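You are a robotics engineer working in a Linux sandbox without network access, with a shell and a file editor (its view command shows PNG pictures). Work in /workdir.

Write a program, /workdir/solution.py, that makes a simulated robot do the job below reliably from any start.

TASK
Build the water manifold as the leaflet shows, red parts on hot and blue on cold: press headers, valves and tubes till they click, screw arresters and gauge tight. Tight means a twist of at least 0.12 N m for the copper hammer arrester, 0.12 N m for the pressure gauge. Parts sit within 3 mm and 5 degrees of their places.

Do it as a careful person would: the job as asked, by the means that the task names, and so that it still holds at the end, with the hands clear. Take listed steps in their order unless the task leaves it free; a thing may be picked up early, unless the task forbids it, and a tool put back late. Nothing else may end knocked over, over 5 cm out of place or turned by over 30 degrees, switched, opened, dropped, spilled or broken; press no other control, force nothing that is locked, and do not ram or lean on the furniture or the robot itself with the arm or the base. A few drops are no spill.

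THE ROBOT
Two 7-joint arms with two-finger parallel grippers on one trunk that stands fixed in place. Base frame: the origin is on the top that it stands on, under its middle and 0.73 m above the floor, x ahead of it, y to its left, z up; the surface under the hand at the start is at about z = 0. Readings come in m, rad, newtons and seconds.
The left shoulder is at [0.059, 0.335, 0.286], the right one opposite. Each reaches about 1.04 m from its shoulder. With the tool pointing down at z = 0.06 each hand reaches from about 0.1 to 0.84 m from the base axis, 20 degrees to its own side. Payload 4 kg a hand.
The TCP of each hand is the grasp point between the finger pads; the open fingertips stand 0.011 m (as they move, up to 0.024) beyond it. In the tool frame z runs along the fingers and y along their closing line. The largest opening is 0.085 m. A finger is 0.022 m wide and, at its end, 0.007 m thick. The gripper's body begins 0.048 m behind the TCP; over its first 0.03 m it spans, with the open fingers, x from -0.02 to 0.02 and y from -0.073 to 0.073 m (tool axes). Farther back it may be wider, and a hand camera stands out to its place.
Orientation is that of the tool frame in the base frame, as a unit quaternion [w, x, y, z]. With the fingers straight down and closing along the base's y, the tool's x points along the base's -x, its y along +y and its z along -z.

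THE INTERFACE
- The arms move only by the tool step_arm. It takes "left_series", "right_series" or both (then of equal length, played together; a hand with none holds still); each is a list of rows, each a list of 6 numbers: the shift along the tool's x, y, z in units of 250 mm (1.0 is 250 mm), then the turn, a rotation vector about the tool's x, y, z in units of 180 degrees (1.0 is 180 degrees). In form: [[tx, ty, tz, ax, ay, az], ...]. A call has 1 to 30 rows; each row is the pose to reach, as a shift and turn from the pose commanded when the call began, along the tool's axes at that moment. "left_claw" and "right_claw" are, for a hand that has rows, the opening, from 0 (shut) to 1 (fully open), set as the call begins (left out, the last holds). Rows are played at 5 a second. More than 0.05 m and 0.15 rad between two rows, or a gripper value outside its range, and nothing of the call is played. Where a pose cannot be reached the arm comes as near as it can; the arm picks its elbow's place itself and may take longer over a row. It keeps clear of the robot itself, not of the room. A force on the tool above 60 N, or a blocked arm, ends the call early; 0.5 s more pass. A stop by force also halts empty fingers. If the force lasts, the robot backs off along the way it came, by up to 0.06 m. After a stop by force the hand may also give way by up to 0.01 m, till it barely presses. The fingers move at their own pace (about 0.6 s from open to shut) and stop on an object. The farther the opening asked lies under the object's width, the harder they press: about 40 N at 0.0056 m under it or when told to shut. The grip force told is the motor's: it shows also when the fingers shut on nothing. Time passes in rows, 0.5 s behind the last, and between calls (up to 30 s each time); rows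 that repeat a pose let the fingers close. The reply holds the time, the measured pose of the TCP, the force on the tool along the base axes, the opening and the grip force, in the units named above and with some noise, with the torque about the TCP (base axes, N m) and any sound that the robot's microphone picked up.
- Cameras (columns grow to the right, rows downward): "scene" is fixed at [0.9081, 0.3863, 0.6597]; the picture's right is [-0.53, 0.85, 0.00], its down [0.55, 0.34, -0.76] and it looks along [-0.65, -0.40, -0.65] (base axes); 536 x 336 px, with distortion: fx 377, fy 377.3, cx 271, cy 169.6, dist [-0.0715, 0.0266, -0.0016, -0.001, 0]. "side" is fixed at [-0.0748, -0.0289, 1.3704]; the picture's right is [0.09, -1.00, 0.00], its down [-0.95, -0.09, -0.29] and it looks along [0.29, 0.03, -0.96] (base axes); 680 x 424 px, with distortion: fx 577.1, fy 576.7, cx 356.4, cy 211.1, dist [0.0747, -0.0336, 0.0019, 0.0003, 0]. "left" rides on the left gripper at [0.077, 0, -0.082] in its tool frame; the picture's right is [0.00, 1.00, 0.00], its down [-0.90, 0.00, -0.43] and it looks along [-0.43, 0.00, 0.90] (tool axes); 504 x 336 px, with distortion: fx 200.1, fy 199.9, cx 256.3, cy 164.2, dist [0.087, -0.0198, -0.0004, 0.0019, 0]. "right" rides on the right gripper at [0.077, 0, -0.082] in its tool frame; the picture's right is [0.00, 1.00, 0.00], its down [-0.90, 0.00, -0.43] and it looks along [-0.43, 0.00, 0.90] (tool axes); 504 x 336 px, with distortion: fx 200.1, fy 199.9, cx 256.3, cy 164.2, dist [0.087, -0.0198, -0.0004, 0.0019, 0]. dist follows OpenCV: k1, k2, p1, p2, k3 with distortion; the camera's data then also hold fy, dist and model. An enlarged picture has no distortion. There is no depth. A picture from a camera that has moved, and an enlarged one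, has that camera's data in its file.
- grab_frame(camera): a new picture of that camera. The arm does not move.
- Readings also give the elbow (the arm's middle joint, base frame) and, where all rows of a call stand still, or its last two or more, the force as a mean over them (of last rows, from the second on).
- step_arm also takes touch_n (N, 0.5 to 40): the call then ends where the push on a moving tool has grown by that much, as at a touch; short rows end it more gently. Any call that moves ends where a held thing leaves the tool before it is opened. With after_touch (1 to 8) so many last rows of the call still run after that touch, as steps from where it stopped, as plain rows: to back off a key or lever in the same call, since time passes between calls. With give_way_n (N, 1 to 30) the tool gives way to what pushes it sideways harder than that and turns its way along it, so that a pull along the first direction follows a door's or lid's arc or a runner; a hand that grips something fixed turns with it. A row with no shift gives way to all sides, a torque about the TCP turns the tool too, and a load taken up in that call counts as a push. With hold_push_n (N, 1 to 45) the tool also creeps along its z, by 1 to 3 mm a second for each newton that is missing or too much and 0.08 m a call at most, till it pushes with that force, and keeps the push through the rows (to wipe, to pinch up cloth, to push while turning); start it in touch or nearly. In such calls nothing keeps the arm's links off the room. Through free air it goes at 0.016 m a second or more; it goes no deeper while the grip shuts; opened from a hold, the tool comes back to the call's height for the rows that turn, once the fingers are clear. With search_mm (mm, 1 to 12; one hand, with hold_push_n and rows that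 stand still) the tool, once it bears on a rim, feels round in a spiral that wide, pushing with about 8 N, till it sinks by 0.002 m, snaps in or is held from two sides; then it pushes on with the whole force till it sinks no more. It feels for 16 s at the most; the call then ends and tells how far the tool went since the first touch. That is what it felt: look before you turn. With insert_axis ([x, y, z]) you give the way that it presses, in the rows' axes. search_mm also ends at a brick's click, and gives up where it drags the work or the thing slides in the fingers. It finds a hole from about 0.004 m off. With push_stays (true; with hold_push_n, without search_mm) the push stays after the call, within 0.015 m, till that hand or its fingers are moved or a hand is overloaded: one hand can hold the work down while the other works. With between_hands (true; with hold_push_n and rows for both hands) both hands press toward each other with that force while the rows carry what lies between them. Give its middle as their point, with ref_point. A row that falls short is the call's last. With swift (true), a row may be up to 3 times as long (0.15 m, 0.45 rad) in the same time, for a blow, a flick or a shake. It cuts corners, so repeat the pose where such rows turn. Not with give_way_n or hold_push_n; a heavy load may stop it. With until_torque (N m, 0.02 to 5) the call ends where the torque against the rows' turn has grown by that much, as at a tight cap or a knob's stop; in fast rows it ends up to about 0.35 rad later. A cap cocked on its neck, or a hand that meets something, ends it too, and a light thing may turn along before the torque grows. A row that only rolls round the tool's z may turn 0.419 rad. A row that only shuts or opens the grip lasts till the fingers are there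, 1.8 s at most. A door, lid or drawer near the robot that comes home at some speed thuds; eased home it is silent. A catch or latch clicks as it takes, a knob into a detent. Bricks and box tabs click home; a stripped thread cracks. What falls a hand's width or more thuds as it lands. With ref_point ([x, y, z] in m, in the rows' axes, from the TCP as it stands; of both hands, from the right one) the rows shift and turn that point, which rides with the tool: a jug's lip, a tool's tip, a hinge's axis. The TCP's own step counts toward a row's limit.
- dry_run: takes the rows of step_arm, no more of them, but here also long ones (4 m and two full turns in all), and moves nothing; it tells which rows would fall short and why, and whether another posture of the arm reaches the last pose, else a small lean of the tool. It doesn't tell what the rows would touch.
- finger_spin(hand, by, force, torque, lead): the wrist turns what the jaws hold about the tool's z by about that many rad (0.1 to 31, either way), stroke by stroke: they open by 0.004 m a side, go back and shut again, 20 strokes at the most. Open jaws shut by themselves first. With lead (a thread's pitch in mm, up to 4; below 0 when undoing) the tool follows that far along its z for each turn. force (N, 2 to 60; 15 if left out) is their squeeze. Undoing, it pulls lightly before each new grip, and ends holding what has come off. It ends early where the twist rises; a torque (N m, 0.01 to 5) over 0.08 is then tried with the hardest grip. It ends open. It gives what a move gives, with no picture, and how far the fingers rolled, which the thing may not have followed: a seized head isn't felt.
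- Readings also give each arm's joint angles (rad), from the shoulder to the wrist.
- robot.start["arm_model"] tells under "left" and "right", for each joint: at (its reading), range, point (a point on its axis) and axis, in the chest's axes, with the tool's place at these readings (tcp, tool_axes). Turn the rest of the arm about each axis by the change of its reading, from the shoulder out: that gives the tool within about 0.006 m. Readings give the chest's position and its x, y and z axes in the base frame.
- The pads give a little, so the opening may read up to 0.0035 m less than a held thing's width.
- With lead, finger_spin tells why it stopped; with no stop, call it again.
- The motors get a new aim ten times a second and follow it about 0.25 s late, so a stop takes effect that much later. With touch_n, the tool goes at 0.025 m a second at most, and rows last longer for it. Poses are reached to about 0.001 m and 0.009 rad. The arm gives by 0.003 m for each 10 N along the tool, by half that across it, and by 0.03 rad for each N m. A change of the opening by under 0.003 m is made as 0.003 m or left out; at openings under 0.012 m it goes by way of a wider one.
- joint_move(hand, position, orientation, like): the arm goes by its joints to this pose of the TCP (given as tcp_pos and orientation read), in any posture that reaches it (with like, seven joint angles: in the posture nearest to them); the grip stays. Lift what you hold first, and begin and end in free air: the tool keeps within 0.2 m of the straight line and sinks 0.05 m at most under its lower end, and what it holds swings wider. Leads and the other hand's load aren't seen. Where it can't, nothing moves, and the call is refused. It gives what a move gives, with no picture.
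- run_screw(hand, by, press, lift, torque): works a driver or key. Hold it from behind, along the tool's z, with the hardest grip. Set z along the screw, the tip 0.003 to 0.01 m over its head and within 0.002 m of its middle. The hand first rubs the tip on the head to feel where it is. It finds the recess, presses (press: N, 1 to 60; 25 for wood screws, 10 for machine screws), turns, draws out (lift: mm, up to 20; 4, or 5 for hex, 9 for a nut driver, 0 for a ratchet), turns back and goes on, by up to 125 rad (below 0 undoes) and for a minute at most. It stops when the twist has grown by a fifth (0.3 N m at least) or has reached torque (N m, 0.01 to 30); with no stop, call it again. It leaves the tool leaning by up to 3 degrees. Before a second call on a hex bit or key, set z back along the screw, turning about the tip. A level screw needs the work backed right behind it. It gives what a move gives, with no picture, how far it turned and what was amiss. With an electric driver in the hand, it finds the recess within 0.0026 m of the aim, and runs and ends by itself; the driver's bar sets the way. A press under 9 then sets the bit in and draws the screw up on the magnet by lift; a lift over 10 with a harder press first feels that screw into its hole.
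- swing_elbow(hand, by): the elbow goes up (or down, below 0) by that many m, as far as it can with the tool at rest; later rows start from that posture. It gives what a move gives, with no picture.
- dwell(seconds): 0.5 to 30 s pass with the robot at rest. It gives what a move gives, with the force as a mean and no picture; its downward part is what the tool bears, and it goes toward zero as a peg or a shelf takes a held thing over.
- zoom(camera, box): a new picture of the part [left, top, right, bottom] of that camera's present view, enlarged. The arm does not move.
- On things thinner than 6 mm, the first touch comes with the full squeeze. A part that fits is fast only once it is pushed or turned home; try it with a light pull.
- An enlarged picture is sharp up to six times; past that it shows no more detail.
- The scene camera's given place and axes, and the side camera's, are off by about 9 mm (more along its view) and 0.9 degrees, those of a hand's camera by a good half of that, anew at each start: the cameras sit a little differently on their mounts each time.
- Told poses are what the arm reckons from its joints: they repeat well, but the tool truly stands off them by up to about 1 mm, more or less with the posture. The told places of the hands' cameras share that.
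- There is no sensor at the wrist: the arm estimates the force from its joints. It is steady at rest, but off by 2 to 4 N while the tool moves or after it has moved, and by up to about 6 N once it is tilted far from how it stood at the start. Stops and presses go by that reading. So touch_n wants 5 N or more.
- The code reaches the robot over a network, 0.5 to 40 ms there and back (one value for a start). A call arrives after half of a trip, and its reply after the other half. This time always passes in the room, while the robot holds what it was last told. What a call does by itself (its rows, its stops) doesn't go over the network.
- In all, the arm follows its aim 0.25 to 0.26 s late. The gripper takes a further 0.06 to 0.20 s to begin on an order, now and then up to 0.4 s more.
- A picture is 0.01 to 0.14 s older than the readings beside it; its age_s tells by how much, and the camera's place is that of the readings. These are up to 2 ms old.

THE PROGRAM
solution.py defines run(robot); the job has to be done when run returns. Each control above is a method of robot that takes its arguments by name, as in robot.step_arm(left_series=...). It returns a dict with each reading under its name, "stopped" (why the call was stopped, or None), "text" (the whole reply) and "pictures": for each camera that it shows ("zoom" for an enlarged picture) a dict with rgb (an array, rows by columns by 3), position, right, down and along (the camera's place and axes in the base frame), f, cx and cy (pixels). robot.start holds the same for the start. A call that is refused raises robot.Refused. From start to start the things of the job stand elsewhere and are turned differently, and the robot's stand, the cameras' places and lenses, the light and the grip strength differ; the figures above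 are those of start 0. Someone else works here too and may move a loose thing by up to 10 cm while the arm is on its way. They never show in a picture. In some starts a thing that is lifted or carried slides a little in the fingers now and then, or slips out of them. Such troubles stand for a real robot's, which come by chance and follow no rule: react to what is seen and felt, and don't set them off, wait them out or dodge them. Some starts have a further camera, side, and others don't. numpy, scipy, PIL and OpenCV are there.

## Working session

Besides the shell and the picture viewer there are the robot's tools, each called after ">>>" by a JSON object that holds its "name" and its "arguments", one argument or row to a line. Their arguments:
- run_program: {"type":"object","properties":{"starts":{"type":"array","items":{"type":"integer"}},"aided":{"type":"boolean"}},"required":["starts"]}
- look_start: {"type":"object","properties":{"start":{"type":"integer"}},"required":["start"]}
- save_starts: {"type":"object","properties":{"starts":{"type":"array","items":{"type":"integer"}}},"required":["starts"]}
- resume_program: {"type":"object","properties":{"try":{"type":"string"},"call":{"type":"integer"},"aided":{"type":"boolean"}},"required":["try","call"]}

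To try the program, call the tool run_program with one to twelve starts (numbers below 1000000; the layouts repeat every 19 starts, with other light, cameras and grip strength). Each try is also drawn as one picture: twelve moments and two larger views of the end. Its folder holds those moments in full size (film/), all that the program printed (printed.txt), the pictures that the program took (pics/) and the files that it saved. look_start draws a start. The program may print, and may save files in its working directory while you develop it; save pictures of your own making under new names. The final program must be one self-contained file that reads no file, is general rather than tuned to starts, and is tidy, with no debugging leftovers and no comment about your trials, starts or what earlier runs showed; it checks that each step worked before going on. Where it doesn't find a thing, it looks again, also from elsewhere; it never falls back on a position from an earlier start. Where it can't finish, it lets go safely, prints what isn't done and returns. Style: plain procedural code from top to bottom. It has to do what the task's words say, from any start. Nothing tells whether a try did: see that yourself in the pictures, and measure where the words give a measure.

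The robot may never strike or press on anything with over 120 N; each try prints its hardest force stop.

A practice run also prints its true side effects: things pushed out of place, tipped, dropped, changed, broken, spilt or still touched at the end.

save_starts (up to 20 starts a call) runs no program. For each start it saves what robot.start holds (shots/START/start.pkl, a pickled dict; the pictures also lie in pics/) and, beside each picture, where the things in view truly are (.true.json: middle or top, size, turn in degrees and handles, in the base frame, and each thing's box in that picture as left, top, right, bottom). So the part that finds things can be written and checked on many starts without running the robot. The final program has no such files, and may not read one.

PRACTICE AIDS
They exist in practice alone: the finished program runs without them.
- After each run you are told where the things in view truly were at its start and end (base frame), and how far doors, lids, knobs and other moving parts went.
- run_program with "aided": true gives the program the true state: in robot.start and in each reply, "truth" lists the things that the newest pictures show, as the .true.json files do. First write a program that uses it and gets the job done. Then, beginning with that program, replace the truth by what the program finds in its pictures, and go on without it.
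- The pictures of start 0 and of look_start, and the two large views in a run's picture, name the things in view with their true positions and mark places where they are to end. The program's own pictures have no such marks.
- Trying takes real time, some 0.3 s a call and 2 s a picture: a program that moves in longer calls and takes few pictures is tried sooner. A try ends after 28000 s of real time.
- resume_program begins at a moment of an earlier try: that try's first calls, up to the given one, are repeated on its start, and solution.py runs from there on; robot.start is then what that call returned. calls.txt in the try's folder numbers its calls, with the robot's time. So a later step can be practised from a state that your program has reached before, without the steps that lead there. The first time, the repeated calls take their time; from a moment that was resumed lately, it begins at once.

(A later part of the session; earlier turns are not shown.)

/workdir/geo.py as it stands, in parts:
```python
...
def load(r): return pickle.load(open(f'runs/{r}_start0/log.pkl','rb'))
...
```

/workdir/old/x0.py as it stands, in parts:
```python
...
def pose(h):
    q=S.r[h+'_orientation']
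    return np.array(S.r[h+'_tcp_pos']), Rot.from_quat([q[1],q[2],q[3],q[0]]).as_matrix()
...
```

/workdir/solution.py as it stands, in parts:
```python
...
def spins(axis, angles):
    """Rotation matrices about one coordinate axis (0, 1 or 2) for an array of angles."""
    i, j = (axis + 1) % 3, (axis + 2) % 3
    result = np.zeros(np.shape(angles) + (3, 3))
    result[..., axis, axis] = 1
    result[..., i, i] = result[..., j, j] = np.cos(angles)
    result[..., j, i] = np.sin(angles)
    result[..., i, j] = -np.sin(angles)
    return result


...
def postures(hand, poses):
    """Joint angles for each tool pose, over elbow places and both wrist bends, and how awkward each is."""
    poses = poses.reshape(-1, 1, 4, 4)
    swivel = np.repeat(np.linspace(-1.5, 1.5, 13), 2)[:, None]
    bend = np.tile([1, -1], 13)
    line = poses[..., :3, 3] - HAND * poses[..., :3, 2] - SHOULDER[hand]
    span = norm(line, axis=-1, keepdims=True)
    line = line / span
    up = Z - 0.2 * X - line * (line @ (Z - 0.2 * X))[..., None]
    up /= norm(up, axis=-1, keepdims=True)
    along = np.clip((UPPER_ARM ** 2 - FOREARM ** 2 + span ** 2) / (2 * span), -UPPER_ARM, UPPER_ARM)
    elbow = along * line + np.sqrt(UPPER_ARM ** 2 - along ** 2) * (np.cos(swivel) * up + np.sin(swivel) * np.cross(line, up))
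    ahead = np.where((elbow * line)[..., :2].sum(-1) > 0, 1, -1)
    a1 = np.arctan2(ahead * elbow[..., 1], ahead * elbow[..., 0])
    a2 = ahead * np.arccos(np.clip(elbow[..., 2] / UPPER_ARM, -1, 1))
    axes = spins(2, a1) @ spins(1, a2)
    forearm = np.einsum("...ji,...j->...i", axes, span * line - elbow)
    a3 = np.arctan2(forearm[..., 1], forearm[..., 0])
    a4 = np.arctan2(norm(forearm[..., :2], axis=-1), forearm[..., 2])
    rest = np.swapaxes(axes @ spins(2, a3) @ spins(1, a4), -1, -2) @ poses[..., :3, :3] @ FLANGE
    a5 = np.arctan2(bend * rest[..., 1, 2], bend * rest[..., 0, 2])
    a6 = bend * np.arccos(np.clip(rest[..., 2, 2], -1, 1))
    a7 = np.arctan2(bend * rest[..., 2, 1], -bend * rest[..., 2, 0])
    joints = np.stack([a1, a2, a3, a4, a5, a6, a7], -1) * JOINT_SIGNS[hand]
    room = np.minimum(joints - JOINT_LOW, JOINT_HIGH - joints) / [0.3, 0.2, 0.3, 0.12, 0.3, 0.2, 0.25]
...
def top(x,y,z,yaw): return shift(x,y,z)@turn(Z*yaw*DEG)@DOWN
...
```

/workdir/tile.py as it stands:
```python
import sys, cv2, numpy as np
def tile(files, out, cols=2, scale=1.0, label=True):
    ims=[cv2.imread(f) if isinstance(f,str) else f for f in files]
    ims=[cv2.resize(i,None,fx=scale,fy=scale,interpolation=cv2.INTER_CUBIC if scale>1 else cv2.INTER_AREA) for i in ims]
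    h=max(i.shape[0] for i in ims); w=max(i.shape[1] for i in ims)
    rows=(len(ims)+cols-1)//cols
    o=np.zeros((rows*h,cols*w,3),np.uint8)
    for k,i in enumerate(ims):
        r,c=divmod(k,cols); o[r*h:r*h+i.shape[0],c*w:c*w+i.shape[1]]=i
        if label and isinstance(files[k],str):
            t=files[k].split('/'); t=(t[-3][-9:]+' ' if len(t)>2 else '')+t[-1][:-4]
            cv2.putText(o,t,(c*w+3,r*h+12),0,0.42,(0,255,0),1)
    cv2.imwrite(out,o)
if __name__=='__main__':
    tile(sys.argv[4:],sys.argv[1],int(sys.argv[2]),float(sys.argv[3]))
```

```bash
cd /workdir; python - <<'E'
import pickle,numpy as np
from tile import tile
L=pickle.load(open('runs/010_start0/log.pkl','rb')); print(len(L))
tile([np.ascontiguousarray(l['pic']['rgb'][:,:,::-1]) for l in L[:12]],'tmp/a.png',4,0.6)
E
```

```text
14
```

View /workdir/tmp/a.png

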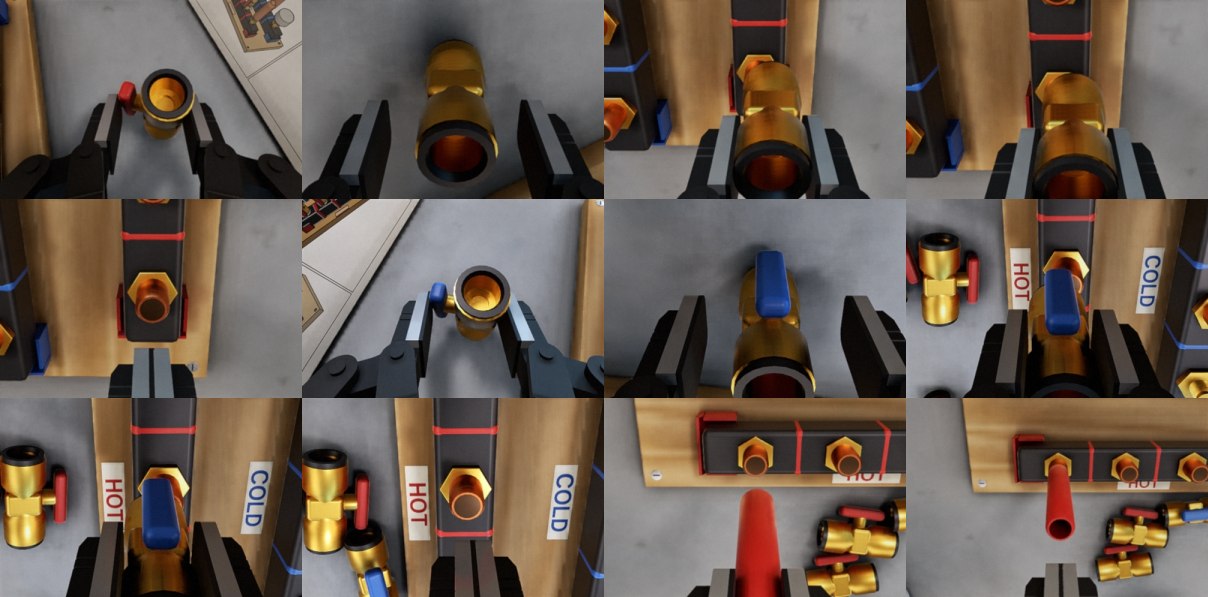

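```bash
cd /workdir
python tile.py tmp/a.png 4 0.62 shots/{1,3,5,7,9,11,13,15,20,23,30,34}/pics/000_left.png
```

```text
(no output)
```

View /workdir/tmp/a.png

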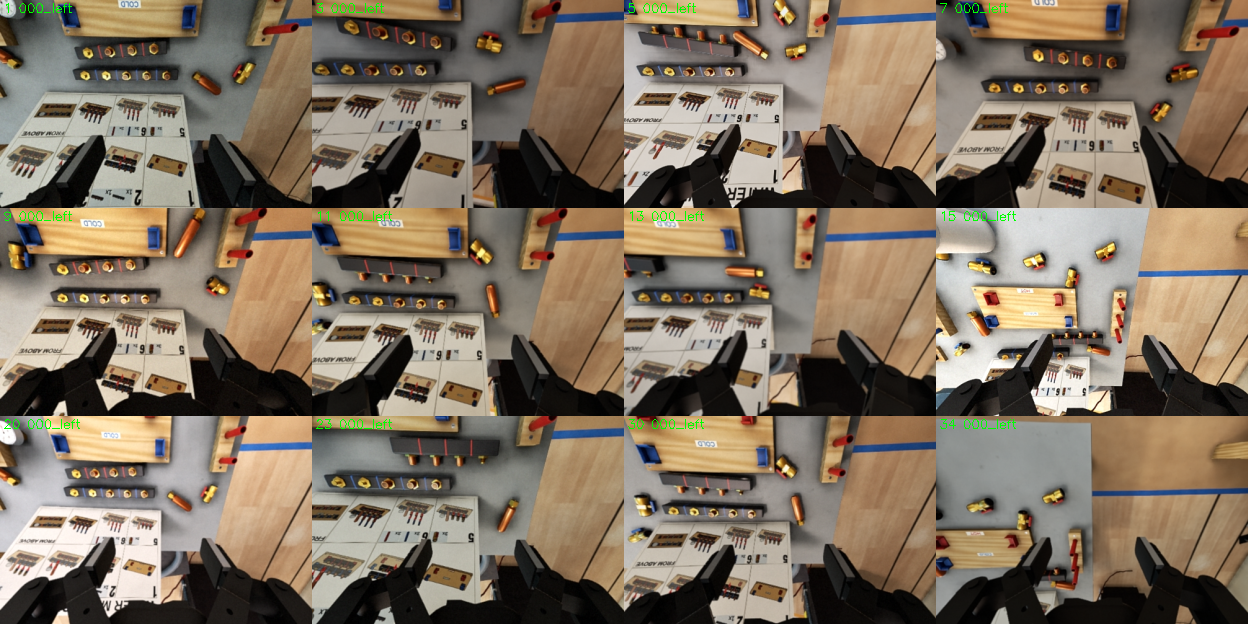

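```bash
cd /workdir; python - <<'E'
import cv2, numpy as np
from tile import tile
ims=[]
for s in (0,3,7,12,15,20):
    im=cv2.imread(f'shots/{s}/pics/000_scene.png'); ims.append(im)
tile(ims,'tmp/a.png',3,0.8)
E
sed -n 1,25p ba.py | cut -c1-220
```

```text
import pickle,cv2,numpy as np,itertools
from scipy.spatial.transform import Rotation as Rot
from scipy.optimize import least_squares
np.set_printoptions(precision=4,suppress=True,linewidth=200)
MODE=[0]
def camof(l,x=np.zeros(6)):
    p=l['pic']; R=np.array([p['right'],p['down'],p['along']]).T
    U,_,V=np.linalg.svd(R); R=U@V
    if MODE[0]==1: return l['pose'][0]+l['pose'][1]@[0.077,0,-0.082]+R@x[:3], R@Rot.from_rotvec(x[3:]).as_matrix()
    return np.array(p['position'])+R@x[:3], R@Rot.from_rotvec(x[3:]).as_matrix()
def rays(l,uv):
    p=l['pic']; K=np.array([[p['f'],0,p['cx']],[0,p.get('fy',p['f']),p['cy']],[0,0,1]])
    n=cv2.undistortPoints(np.float64(uv).reshape(-1,1,2),K,np.array(p.get('dist',[0,0,0,0,0]),float)).reshape(-1,2)
    return np.c_[n,np.ones(len(n))]
def proj(l,P,x=np.zeros(6)):
    c,R=camof(l,x); p=l['pic']; v=(np.asarray(P)-c)@R; n=v[...,:2]/v[...,2:]
    if 'dist' in p:
        k1,k2,p1,p2,k3=p['dist']; X,Y=n[...,0],n[...,1]; r2=X*X+Y*Y; k=1+k1*r2+k2*r2*r2
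        n=np.stack([X*k+2*p1*X*Y+p2*(r2+2*X*X),Y*k+p1*(r2+2*Y*Y)+2*p2*X*Y],-1)
    return n*[p['f'],p.get('fy',p['f'])]+[p['cx'],p['cy']]
def ortho(l,x,z,x0,x1,y0,y1,res):
    X,Y=np.meshgrid(np.arange(x1,x0,-res),np.arange(y1,y0,-res),indexing='ij')
    uv=proj(l,np.stack([X,Y,np.full_like(X,z)],-1),x).astype(np.float32)
    return cv2.remap(l['pic']['rgb'],uv[...,0],uv[...,1],cv2.INTER_CUBIC)
def calibrate(L,z=0.015):
```

View /workdir/tmp/a.png

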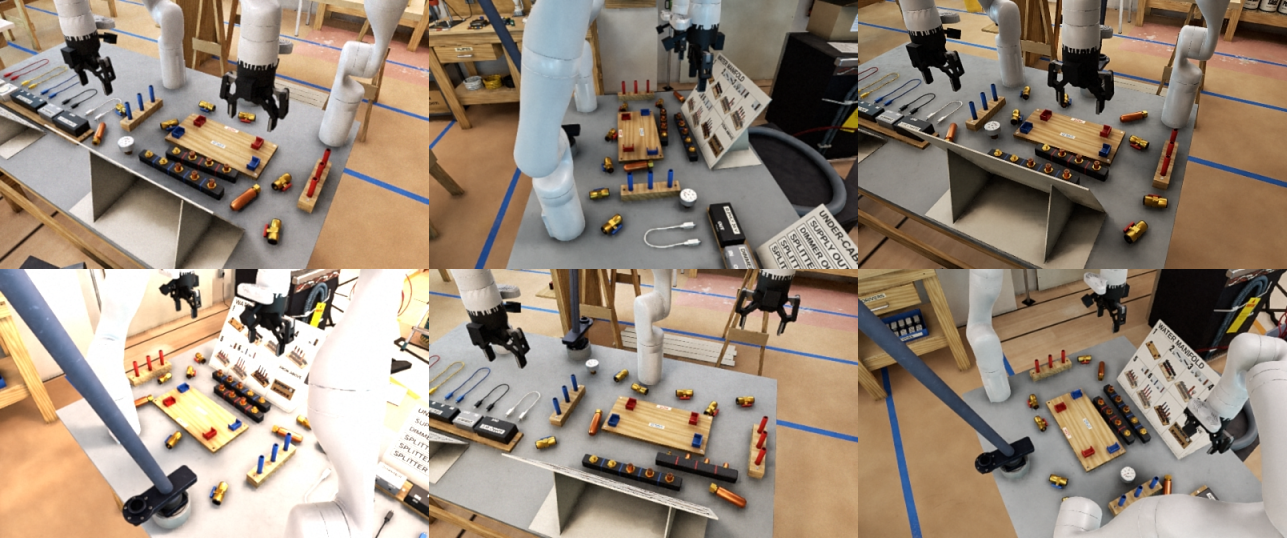

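```bash
cd /workdir; cat > src/a_base.py <<'E'
import itertools

import cv2
import numpy as np
from scipy.spatial import ConvexHull
from scipy.spatial.transform import Rotation

MM = 0.001
DEG = np.pi / 180
X, Y, Z = np.eye(3)
HANDS = ("left", "right")
inv = np.linalg.inv
norm = np.linalg.norm
state = {}


class Trouble(Exception):
    """A step did not work out."""


def shift(x=0.0, y=0.0, z=0.0):
    pose = np.eye(4)
    pose[:3, 3] = x, y, z
    return pose


def turn(vector):
    pose = np.eye(4)
    pose[:3, :3] = cv2.Rodrigues(np.asarray(vector, float))[0]
    return pose


def apply(pose, points):
    return points @ np.swapaxes(pose[..., :3, :3], -1, -2) + pose[..., None, :3, 3]


def rotvec(pose):
    return Rotation.from_matrix(pose[:3, :3]).as_rotvec()


def spins(axis, angles):
    """Rotation matrices about one coordinate axis (0, 1 or 2) for an array of angles."""
    i, j = (axis + 1) % 3, (axis + 2) % 3
    result = np.zeros(np.shape(angles) + (3, 3))
    result[..., axis, axis] = 1
    result[..., i, i] = result[..., j, j] = np.cos(angles)
    result[..., j, i] = np.sin(angles)
    result[..., i, j] = -np.sin(angles)
    return result


def yaws(count):
    return np.array([turn(Z * 2 * np.pi * k / count) for k in range(count)])


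DOWN = turn(Y * np.pi)
E
cat > src/b_shapes.py <<'E'


# ---------------------------------------------------------------- what things look like (mm)

def solid(points, colour, round_=False, sharp=True):
    """A convex piece of a thing. Only sharp pieces are used for measuring outlines."""
    hull = ConvexHull(np.asarray(points, float) * MM)
    return dict(points=hull.points[hull.vertices], faces=hull.points[hull.simplices], normals=hull.equations[:, :3],
                planes=np.unique(hull.equations.round(6), axis=0), centre=(hull.max_bound + hull.min_bound) / 2,
                half=(hull.max_bound - hull.min_bound) / 2, colour=colour, round=round_, sharp=sharp)


def block(xs, ys, zs, colour=None, radius=0.0, sharp=True):
    corners = np.array(list(itertools.product(*[(min(a) + radius, max(a) - radius) for a in (xs, ys, zs)])))
    ball = np.array([d / norm(d) for d in np.array(list(itertools.product((-1.0, 0, 1), repeat=3))) if d.any()])
    return solid((corners[:, None] + radius * ball).reshape(-1, 3), colour, sharp=sharp)


def lathe(profile, colour=None, x=0.0, y=0.0, sides=32, sharp=True):
    angles = np.arange(sides) * 2 * np.pi / sides
    return solid([(x + r * np.cos(a), y + r * np.sin(a), z) for z, r in profile for a in angles], colour, True, sharp)


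def shape(*solids):
    """Solids with points spread over their outer surface, about equally many for each colour."""
    random = np.random.default_rng(0)
    points, normals, colours = [], [], []
    for colour in sorted({s["colour"] for s in solids if s["colour"]}):
        faces = np.concatenate([s["faces"] for s in solids if s["colour"] == colour])
        area = norm(np.cross(faces[:, 1] - faces[:, 0], faces[:, 2] - faces[:, 0]), axis=1)
        chosen = random.choice(len(faces), 400, p=area / area.sum())
        p = (faces[chosen] * random.dirichlet([1, 1, 1], 400)[..., None]).sum(1)
        n = np.concatenate([s["normals"] for s in solids if s["colour"] == colour])[chosen]
        outer = np.all([((p + MM * n) @ s["planes"][:, :3].T + s["planes"][:, 3]).max(1) > 0 for s in solids], axis=0)
        keep = np.flatnonzero(outer)[:90]
        points.append(p[keep])
        normals.append(n[keep])
        colours += [colour] * len(keep)
    corners = np.concatenate([s["points"] for s in solids])
    centre = (corners.max(0) + corners.min(0)) / 2
    return dict(solids=solids, corners=corners, centre=centre, radius=norm(corners - centre, axis=1).max(),
                points=np.reshape(np.concatenate(points or [[]]), (-1, 3)),
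                normals=np.reshape(np.concatenate(normals or [[]]), (-1, 3)), colours=np.array(colours))


PORTS = {"red": (-82.5, -27.5, 27.5, 82.5), "blue": (-110, -55, 0, 55, 110)}
HEADER_END = {"red": 116, "blue": 143.5}
ROW_X = {"red": -43, "blue": 43}


def header_shape(colour):
    """Origin under the middle, the three copper stubs toward +y, the brass studs toward -y."""
    ports, end = PORTS[colour], HEADER_END[colour]
    return shape(block((-15, 15), (-end, end), (0, 30), "dark", 3),
                 *[lathe([(30, 12.2), (34, 12.2)], "brass", y=y, sides=6) for y in ports],
                 *[lathe([(34, 5.8), (44, 5.8)], "brass", y=y) for y in ports[:-3]],
                 *[lathe([(34, 7.9), (49.5, 7.9), (51, 6.4)], "copper", y=y) for y in ports[-3:]])


def valve_shape(colour):
    """The handle points along +x."""
    return shape(lathe([(0, 12.45), (3, 12.45)], "dark"), lathe([(57, 12.45), (60, 12.45)], "dark"),
                 lathe([(3, 12.7), (19, 12.7), (24, 9.3)], "brass"), lathe([(36, 9.3), (41, 12.7), (57, 12.7)], "brass"),
                 block((-10.5, 10.5), (-10.5, 10.5), (22.5, 37.5), "brass", 2.5),
                 block((10, 18), (-4.8, 4.8), (25.2, 34.8), "brass", 2, sharp=False),
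                 block((17.8, 25.2), (-5.9, 5.9), (12, 48), colour, 3))


def clip_solids(colour, end):
    x, y = ROW_X[colour], end * HEADER_END[colour]
    return [block((x - 19.9, x - 15.5), (y - end * 21.7, y), (15.5, 34.3), colour, sharp=False),
            block((x + 15.5, x + 19.9), (y - end * 21.7, y), (15.5, 34.3), colour, sharp=False),
            block((x - 19.9, x + 19.9), (y + end * 0.5, y + end * 4.4), (15.5, 34.3), colour, sharp=False),
            block((x - 19.9, x + 19.9), (y - end * 21.7, y + end * 4.4), (15.5, 18), colour, sharp=False)]


NUT = lathe([(0, 12), (13, 12)], "brass", sharp=False)
SHAPES = {
    "board": shape(block((-80, 80), (-165, 165), (0, 15.5), "wood"),
                   *[s for colour in ROW_X for end in (-1, 1) for s in clip_solids(colour, end)]),
    "rack": shape(block((-90, 90), (-20, 20), (0, 26), "wood")),
    "gauge": shape(NUT, lathe([(13, 8), (27, 8)], "brass", sharp=False), lathe([(27, 24.4), (47.5, 24.4)]),
                   lathe([(47.5, 21), (48, 21)], "white", sharp=False)),
    "arrester": shape(NUT, lathe([(13, 6.5), (17, 6.5)], "brass"),
                      lathe([(17, 8), (22, 13.45), (92.3, 13.45), (99.5, 8.9)], "copper")),
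}
for tint in PORTS:
    SHAPES[tint + " header"] = header_shape(tint)
    SHAPES[tint + " valve"] = valve_shape(tint)
    SHAPES[tint + " tube"] = shape(lathe([(0, 8), (90, 8)], tint))

# The robot's own mast and arm bases in the base frame; round the board, the leaflet and the neighbouring work.
SHAPES["stand"] = shape(lathe([(0, 52), (60, 52)]), block((-90, 85), (-32, 32), (35, 100)), block((-300, 30), (-30, 30), (100, 900)),
                        lathe([(0, 50), (160, 50)], x=60, y=330), lathe([(0, 50), (160, 50)], x=60, y=-330))
SHAPES["leaflet"] = shape(block((0, 60), (-213, 213), (0, 308)))
SHAPES["neighbours"] = shape(block((171, 248), (-1000, -393), (0, 14)), block((171, 248), (-1000, -410), (0, 47)),
                             block((255, 440), (-1000, -530), (0, 270)), block((-30, 130), (-1000, -435), (0, 10)))
LEAFLET_PLACE = shift(0.236) @ turn(Y * 30 * DEG)
TABLE = np.array([[-0.36, -0.56], [0.435, 0.368]])


def thing(name, pose):
    return dict(name=name, kind=name.split()[-1], shape=SHAPES[name], pose=pose)


def middle(item):
    return apply(item["pose"], item["shape"]["centre"][None])[0]


def fingertip(width):
    """How far the fingertips stand beyond the TCP at this opening."""
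    return np.sqrt(0.05715 ** 2 - (width / 2 - 0.0047) ** 2) - 0.0324


def gripper_balls(width):
    """Balls (x, y, z, radius in the tool frame) that stand for the hand, with more margin away from the fingers."""
    y, z = width / 2 / MM, fingertip(width) / MM
    finger = [(x, y + out, z - back, 0) for x in (-11, -4, 4, 11)
              for out, back in ((0, 0), (7, 0), (13, 6), (13, 18), (13, 30), (0, 18))]
    finger += [(x, *ball) for x in (-9, 9) for ball in ((y + 11, z - 38, 10), (y + 23, z - 48, 11), (y / 2 + 40, -55, 13), (59, -76, 14))]
    finger += [(0, 23, -69, 22), (0, 23, -88, 24), (-38, 12, -103, 24), (55, 25, -155, 28)]
    body = [(0, 0, -69, 22), (0, 0, -115, 43), (0, 0, -148, 44), (55, 0, -115, 18), (81.5, 0, -100, 26)]
    body += [(0, 0, -back, 56) for back in (190, 230, 270, 310)]
    return np.concatenate([finger, np.multiply(finger, [1, -1, 1, 1]), body]) * MM


def gripper_thing(pose, width):
    """The fingers as they stand in a hand camera's way."""
    y, z = width / 2 / MM, fingertip(width) / MM
    pad = [(x, y + out, z - back) for x in (-11.3, 11.3) for out, back in ((0, 0), (7.3, 0), (13.5, 6), (13.5, 38), (0, 38))]
    link = [(x, *p) for x in (-20, 20) for p in ((y, z - 37), (y + 16, z - 29), (y + 34, z - 45), (72, -80), (0, -50))]
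    return dict(pose=pose, shape=dict(solids=[solid(np.multiply(p, [1, side, 1]), None) for p in (pad, link) for side in (-1, 1)]))


def clearance(balls, things):
    """Least gap between each set of balls (..., n, 4) and the things or the table top."""
    points, radii = balls[..., :3].reshape(-1, 3), balls[..., 3].ravel()
    gap = np.minimum(points[:, 2] + 0.004 - radii, 0.05)
    for item in things:
        near = np.flatnonzero(norm(points - middle(item), axis=1) < item["shape"]["radius"] + radii + 0.04)
        local = apply(inv(item["pose"]), points[near])
        for piece in item["shape"]["solids"] if len(near) else ():
            out = np.abs(local - piece["centre"])
            if piece["round"]:
                out = np.c_[norm(out[:, :2], axis=1), np.full(len(out), -1.0), out[:, 2]]
            out = out - piece["half"]
            gap[near] = np.minimum(gap[near], norm(np.maximum(out, 0), axis=1) + np.minimum(out.max(1), 0) - radii[near])
    return gap.reshape(balls.shape[:-1]).min(-1)


def place_balls(poses, balls):
    centres = apply(poses, balls[:, :3])
    return np.concatenate([centres, np.broadcast_to(balls[:, 3:], centres.shape[:-1] + (1,))], -1)
E
cat > src/c_kin.py <<'E'


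# ---------------------------------------------------------------- the arms

UPPER_ARM, FOREARM, HAND = 0.4208, 0.3143, 0.3095
SIDE = {"left": 1, "right": -1}
SHOULDER = {hand: np.array([0.06, 0.33 * side, 0.286]) for hand, side in SIDE.items()}
JOINT_SIGNS = {"left": np.array([-1, 1, 1, 1, 1, 1, 1]), "right": np.array([1, 1, -1, 1, -1, 1, -1])}
JOINT_LOW = np.array([-3.054, -2.199, -3.054, 0.035, -3.054, -2.042, -3.054])
JOINT_HIGH = np.array([3.054, 2.199, 3.054, 2.531, 3.054, 2.042, 3.054])
FLANGE = np.diag([-1.0, -1.0, 1.0])


def link_offset(hand, shoulder_axes, elbow_axes):
    """The links of an arm stand a little to the side of each other."""
    return SIDE[hand] * (0.0117 * shoulder_axes[..., 1] - 0.0131 * elbow_axes[..., 1])


def forward(hand, joints):
    """Tool poses for an array of joint angles, and balls that stand for the upper arm and forearm."""
    a = np.moveaxis(joints * JOINT_SIGNS[hand], -1, 0)
    upper = spins(2, a[0]) @ spins(1, a[1])
    fore = upper @ spins(2, a[2]) @ spins(1, a[3])
    axes = fore @ spins(2, a[4]) @ spins(1, a[5]) @ spins(2, a[6]) @ FLANGE
    elbow = SHOULDER[hand] + UPPER_ARM * upper[..., 2]
    wrist = elbow + FOREARM * fore[..., 2] + link_offset(hand, upper, fore)
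    pose = np.zeros(axes.shape[:-2] + (4, 4))
    pose[..., :3, :3], pose[..., :3, 3], pose[..., 3, 3] = axes, wrist + HAND * axes[..., 2], 1
    links = [elbow + k * (SHOULDER[hand] - elbow) for k in (0, 0.2, 0.4, 0.6)] + [elbow + k * (wrist - elbow) for k in (0.25, 0.5, 0.75)]
    links = np.stack(links, -2)
    return pose, np.concatenate([links, np.full(links.shape[:-1] + (1,), 0.07)], -1)


def postures(hand, poses):
    """Joint angles for each tool pose, over elbow places and both wrist bends, and how awkward each is."""
    poses = poses.reshape(-1, 1, 4, 4)
    swivel, offset = np.linspace(-1.5, 1.5, 13)[:, None], 0
    for _ in range(2):
        line = poses[..., :3, 3] - HAND * poses[..., :3, 2] - SHOULDER[hand] - offset
        span = norm(line, axis=-1, keepdims=True)
        line = line / span
        up = Z - 0.2 * X - line * (line @ (Z - 0.2 * X))[..., None]
        up /= norm(up, axis=-1, keepdims=True)
        along = np.clip((UPPER_ARM ** 2 - FOREARM ** 2 + span ** 2) / (2 * span), -UPPER_ARM, UPPER_ARM)
        elbow = along * line + np.sqrt(UPPER_ARM ** 2 - along ** 2) * (np.cos(swivel) * up + np.sin(swivel) * np.cross(line, up))
        ahead = np.where((elbow * line)[..., :2].sum(-1) > 0, 1, -1)
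        a1 = np.arctan2(ahead * elbow[..., 1], ahead * elbow[..., 0])
        a2 = ahead * np.arccos(np.clip(elbow[..., 2] / UPPER_ARM, -1, 1))
        upper = spins(2, a1) @ spins(1, a2)
        forearm = np.einsum("...ji,...j->...i", upper, span * line - elbow)
        a3 = np.arctan2(forearm[..., 1], forearm[..., 0])
        a4 = np.arctan2(norm(forearm[..., :2], axis=-1), forearm[..., 2])
        fore = upper @ spins(2, a3) @ spins(1, a4)
        offset = link_offset(hand, upper, fore)
    rest = np.swapaxes(fore, -1, -2) @ poses[..., :3, :3] @ FLANGE
    joints, costs = [], []
    for bend in (1, -1):
        a5 = np.arctan2(bend * rest[..., 1, 2], bend * rest[..., 0, 2])
        a6 = bend * np.arccos(np.clip(rest[..., 2, 2], -1, 1))
        a7 = np.arctan2(bend * rest[..., 2, 1], -bend * rest[..., 2, 0])
        joints.append(np.stack([a1, a2, a3, a4, a5, a6, a7], -1) * JOINT_SIGNS[hand])
        room = np.minimum(joints[-1] - JOINT_LOW, JOINT_HIGH - joints[-1]) / [0.3, 0.2, 0.3, 0.12, 0.3, 0.2, 0.25]
        cost = 0.4 * swivel[:, 0] ** 2 + 0.15 * (a3 ** 2 + a5 ** 2) + 0.05 * a1 ** 2 + 0.4 * (bend < 0)
        cost = cost + 4 * (np.maximum(1 - room, 0) ** 2).sum(-1) + 30 * np.maximum(span[..., 0] - 0.69, 0)
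        cost = cost + 10 * np.maximum(-0.15 - elbow[..., 0], 0) + 10 * np.maximum(0.1 - elbow[..., 2], 0)
        costs.append(np.where((room.min(-1) > 0.15) & (span[..., 0] < 0.727), cost, np.inf))
    return np.concatenate(joints, 1), np.concatenate(costs, 1)
E
cat > src/d_motion.py <<'E'


# ---------------------------------------------------------------- moving

def call(control, **arguments):
    """Use a control of the robot and keep its readings."""
    reply = getattr(state["robot"], control)(**arguments)
    state["readings"].update(reply)
    return reply


def reading(hand, name):
    return np.array(state["readings"][f"{hand}_{name}"], float)


def tool(hand):
    pose = shift(*reading(hand, "tcp_pos"))
    pose[:3, :3] = Rotation.from_quat(np.roll(reading(hand, "orientation"), -1)).as_matrix()
    return pose


def aim(hand):
    """The commanded pose; after a stop or a push it is not known, and the measured one stands in."""
    return state["aim"].get(hand, tool(hand))


def step(hand, change, stride=0.03, rests=0, **options):
    """Move the tool straight by a change of pose given in its own axes."""
    offset, rotation = change[:3, 3], rotvec(change)
    count = int(np.clip(np.ceil(max(norm(offset) / stride, norm(rotation) / 0.12)), 1, 30 - rests))
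    rows = [np.r_[offset / 0.25, rotation / np.pi] * min(k / count, 1) for k in range(1, count + rests + 1)]
    before = state["aim"].pop(hand, None)
    reply = call("step_arm", **{hand + "_series": np.array(rows).tolist()}, **options)
    if before is not None and not reply["stopped"] and "hold_push_n" not in options and "out of reach" not in reply["text"]:
        state["aim"][hand] = before @ change
    return reply


def move(hand, pose, **options):
    return step(hand, inv(aim(hand)) @ pose, **options)


def rise(hand, height, **options):
    return move(hand, shift(z=height) @ aim(hand), **options)


def open_to(hand, width):
    """Set the fingers and return the opening that they came to."""
    step(hand, np.eye(4), **{hand + "_claw": float(np.clip(width / 0.085, 0, 1))})
    return float(reading(hand, "gripper_width"))


def obstacles(hand, but=None):
    """All that a hand has to keep clear of, the other arm included."""
    other = HANDS[hand == "left"]
    pose, links = forward(other, reading(other, "joint angles"))
    balls = np.r_[links, [[*(pose[:3, 3] - back * pose[:3, 2]), 0.08] for back in (0.03, 0.13, 0.22, 0.31)]]
    columns = [dict(centre=b[:3], half=np.full(3, b[3]), round=True) for b in balls]
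    columns += [dict(centre=SHOULDER[h], half=np.array([0.055, 0.055, 0.13]), round=True) for h in HANDS]
    arms = dict(pose=np.eye(4), shape=dict(solids=columns, centre=np.zeros(3), radius=2))
    return [item for item in state["things"] if item is not but] + [arms]


def path_is_clear(hand, path, balls, things):
    """Check straight stretches in joint space; near its ends the path may be as tight as the ends are."""
    joints = np.concatenate([np.linspace(a, b, int(np.abs(b - a).max() / 0.05) + 3) for a, b in zip(path, path[1:])])
    poses, links = forward(hand, joints)
    gap = clearance(place_balls(poses, balls), things)
    needed = np.full(len(gap), 0.025)
    for end in (0, -1):
        needed = np.minimum(needed, min(gap[end], 0.02) - 0.002 + 0.1 * norm(poses[:, :3, 3] - poses[end, :3, 3], axis=1))
    return (gap > needed).all() and clearance(links[:, :3], things).min() > 0 and clearance(links[:, 4:], things).min() > 0


def lifted(hand, joints):
    """The posture itself, and like postures with the tool higher up and more upright, with the time that they take."""
    pose = forward(hand, joints)[0]
    upright = turn(np.cross(pose[:3, 2], -Z))
    ways = [(0.0, joints)]
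    for height, straighten in ((0.06, False), (0.12, False), (0.2, False), (0.15, True), (0.28, True)):
        high = shift(*pose[:3, 3] + height * Z) @ (upright if straighten else np.eye(4)) @ shift(*-pose[:3, 3]) @ pose
        options, cost = postures(hand, high)
        change = np.abs(options[0] - joints).max(1) + np.where(np.isfinite(cost[0]), 0, np.inf)
        if change.min() < 1.6:
            ways.append((0.3 + 4 * height + 0.3 * straighten, options[0, change.argmin()]))
    return ways


def go_to_posture(hand, start, joints, pose=None):
    """One straight stretch in joint space, halved where the tool would swing wide or dip."""
    line = forward(hand, np.linspace(start, joints, 11))[0][:, :3, 3]
    if norm(line - np.linspace(line[0], line[-1], 11), axis=1).max() > 0.15 or line[:, 2].min() < line[[0, -1], 2].min() - 0.035:
        go_to_posture(hand, start, (start + joints) / 2)
        start = (start + joints) / 2
        return go_to_posture(hand, start, joints, pose)
    pose = forward(hand, joints)[0] if pose is None else pose
    quaternion = np.roll(Rotation.from_matrix(pose[:3, :3]).as_quat(), 1)
    reply = call("joint_move", hand=hand, position=pose[:3, 3].tolist(), orientation=quaternion.tolist(), like=joints.tolist())
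    state["aim"][hand] = pose
    if reply["stopped"] or norm(tool(hand)[:3, 3] - pose[:3, 3]) > 0.01:
        del state["aim"][hand]
        raise Trouble(f"the {hand} arm was stopped on its way: {reply['stopped']}")


def travel(hand, pose, load=None, then=None):
    """Go to a pose by a clear way. The load is a held part; then is a pose to be reached from there in a straight line."""
    balls = gripper_balls(reading(hand, "gripper_width"))
    if load is not None:
        points = apply(inv(load["hold"]), load["shape"]["points"])
        balls = np.r_[balls, np.c_[points, np.full(len(points), 0.004)]]
    things = obstacles(hand, load)
    options, cost = postures(hand, np.array([pose, pose if then is None else then]))
    cost = cost.sum(0) + 0.4 * np.abs(options[0] - reading(hand, "joint angles")).max(1)
    for choice in [k for k in np.argsort(cost)[:8] if np.isfinite(cost[k])]:
        start, goal = reading(hand, "joint angles"), options[0, choice]
        for (_, a), (_, b) in sorted(itertools.product(lifted(hand, start), lifted(hand, goal)), key=lambda w: w[0][0] + w[1][0]):
            path = [start] + [a] * (a is not start) + [b] * (b is not goal) + [goal]
            if path_is_clear(hand, path, balls, things):
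                try:
                    for here, there in zip(path, path[1:]):
                        go_to_posture(hand, here, there, pose if there is goal else None)
                    return
                except state["robot"].Refused:
                    log("refused", hand, here, there)  #dev
                    break
    raise Trouble(f"no clear way for the {hand} arm")


def park(hand):
    """Fold an arm away to its own side."""
    joints = np.array([1.2 * SIDE[hand], 0.0, 0.0, 1.55, 0.0, 1.59, 0.0]) * JOINT_SIGNS[hand]
    pose = forward(hand, joints)[0]
    if norm(tool(hand)[:3, 3] - pose[:3, 3]) > 0.03:
        travel(hand, pose)
E
cat > src/dev.py <<'E'


import pickle, time
np.set_printoptions(precision=3, suppress=True, linewidth=200)
LOG = []
PICS = []
def log(*a):
    LOG.append('%6.1f ' % state.get('readings', {}).get('clock', 0) + ' '.join(('%.3f' % x if isinstance(x, (float, np.floating)) else str(x)) for x in a))
def pp(T):
    return '(%.1f %.1f %.1f | %.1f %.1f %.1f)' % (*T[:3, 3] * 1000, *Rotation.from_matrix(T[:3, :3]).as_euler('ZYX', degrees=True))
def dump():
    open('log.txt', 'w').write('\n'.join(LOG) + '\n')
    out = []
    for p in PICS:
        q = {k: v for k, v in p.items() if k in ('hand', 'tool', 'f', 'cx', 'cy', 'width', 'tag', 'clock', 'mount0', 'mount', 'known')}
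        q['rgb'] = p['raw']; out.append(q)
    pickle.dump(out, open('pics.pkl', 'wb'))
E
cat > exp/e7.py <<'E'


def take(hand, box, tag=''):
    p = call("zoom", camera=hand, box=list(box))["pictures"]["zoom"]
    PICS.append(dict(hand=hand, tool=tool(hand), f=p['f'], cx=p['cx'], cy=p['cy'], width=float(reading(hand, 'gripper_width')), raw=p['rgb'], tag=tag, mount0=state['mount'][hand]))
def view(hand, point, dist, headings, pitches=(0, 15, 30)):
    poses = []
    for pitch in pitches:
        for a in headings:
            R = turn(Z * a * DEG) @ turn(Y * -pitch * DEG) @ DOWN
            ray = (R @ state['mount'][hand])[:3, :3] @ [0, -0.26, 0.966]
            poses.append(shift(*(point - dist * ray - (R @ state['mount'][hand])[:3, 3])) @ R)
    poses = np.array(poses)
    q, c = postures(hand, poses)
    c = (c + 0.3 * np.abs(q - reading(hand, 'joint angles')).max(-1)).min(1) + 1.5 * np.arccos(-poses[:, 2, 2].clip(-1, 1))
    c[clearance(place_balls(poses, gripper_balls(0.085)), obstacles(hand)) < 0.035] = np.inf
    if not np.isfinite(c.min()):
        log('no view', hand, point); return False
    travel(hand, poses[c.argmin()]); log('view', hand, point, pp(poses[c.argmin()]), c.min())
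    return True
def run(robot):
    state.update(robot=robot, readings=dict(robot.start), aim={}, things=[thing('stand', np.eye(4))], mount={})
    for h in HANDS:
        p = robot.start['pictures'][h]; C = shift(*p['position']); C[:3, :3] = Rotation.from_matrix(np.c_[p['right'], p['down'], p['along']]).as_matrix()
        state['mount'][h] = inv(tool(h)) @ C
    yb = [t['centre'][1] for t in robot.start['truth'] if t['name'] == 'red tube'][0] - 0.315
    B = shift(0.285, yb)
    try:
        state['things'].append(dict(pose=np.eye(4), shape=shape(block((0, 800), (-800, 900), (0, 120)))))
        state['things'].append(dict(pose=np.eye(4), shape=shape(block((560, 800), (-800, 900), (0, 270)))))
        park('right')
        view('left', np.array([0.28, 0.2, 0]), 0.5, range(0, 360, 30)); take('left', (0, 0, 504, 336), 'first'); take('left', (0, 0, 290, 193), 'first'); take('left', (214, 0, 504, 193), 'first')
        state['things'] = state['things'][:2] + [thing('leaflet', B @ LEAFLET_PLACE), thing('neighbours', B)]
        for h in HANDS:
            s = SIDE[h]
            for x, y, d, a in ((0, 0.05, 0.24, 180), (0, 0.08, 0.3, 270), (-0.16, 0.2, 0.38, 180), (0, 0.08, 0.3, 90), (0.15, 0.22, 0.38, 180), (0, 0.08, 0.36, 0)):
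                if view(h, apply(B, np.array([[x, y * s, 0]]))[0], d, range(a - 30, a + 31, 15)):
                    take(h, (0, 0, 290, 193), 'survey'); take(h, (214, 0, 504, 193), 'survey')
            take(h, (60, 110, 444, 336), 'fingers')
            park(h)
    finally:
        dump()
E
cat src/a_base.py src/b_shapes.py src/c_kin.py src/d_motion.py src/dev.py exp/e7.py > solution.py
python - <<'E'
import time; t=time.time()
exec(open('/workdir/solution.py').read()); print(time.time()-t)
q=np.array([-0.159, 0.33, -0.724, 1.71, 0.232, 1.19, 2.517]); T,l=forward('left',q); print(T[:3,3]*1000)
q=np.array([-0.415, 0.56, -1.012, 1.578, 0.49, 1.278, 2.471]); T,l=forward('right',q); print(T[:3,3]*1000)
for h in HANDS:
  T=shift(0.4,0.1,0.1)@turn(Z*3)@DOWN@turn(Y*0.5); Q,c=postures(h,T); print(abs(forward(h,Q[0])[0]-T).max(), Q[0][c[0].argmin()])
print({k:len(v['points']) for k,v in SHAPES.items()})
E
```

```text
0.5061793327331543
[422.516 180.966 260.588]
[ 489.862 -233.157  248.497]
0.000998365014213548 [ 0.641  0.453 -0.231  2.352  1.711  0.414 -2.326]
0.000736948101234633 [ 1.336  0.727  0.271  1.684  0.499  0.663 -1.669]
{'board': 270, 'rack': 90, 'gauge': 180, 'arrester': 180, 'red header': 270, 'red valve': 270, 'red tube': 90, 'blue header': 270, 'blue valve': 270, 'blue tube': 90, 'stand': 0, 'leaflet': 0, 'neighbours': 0}
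```

```bash
cd /workdir; rm -f src/b_kin.py; mv src/dev0.py old/
```

```text
(no output)
```

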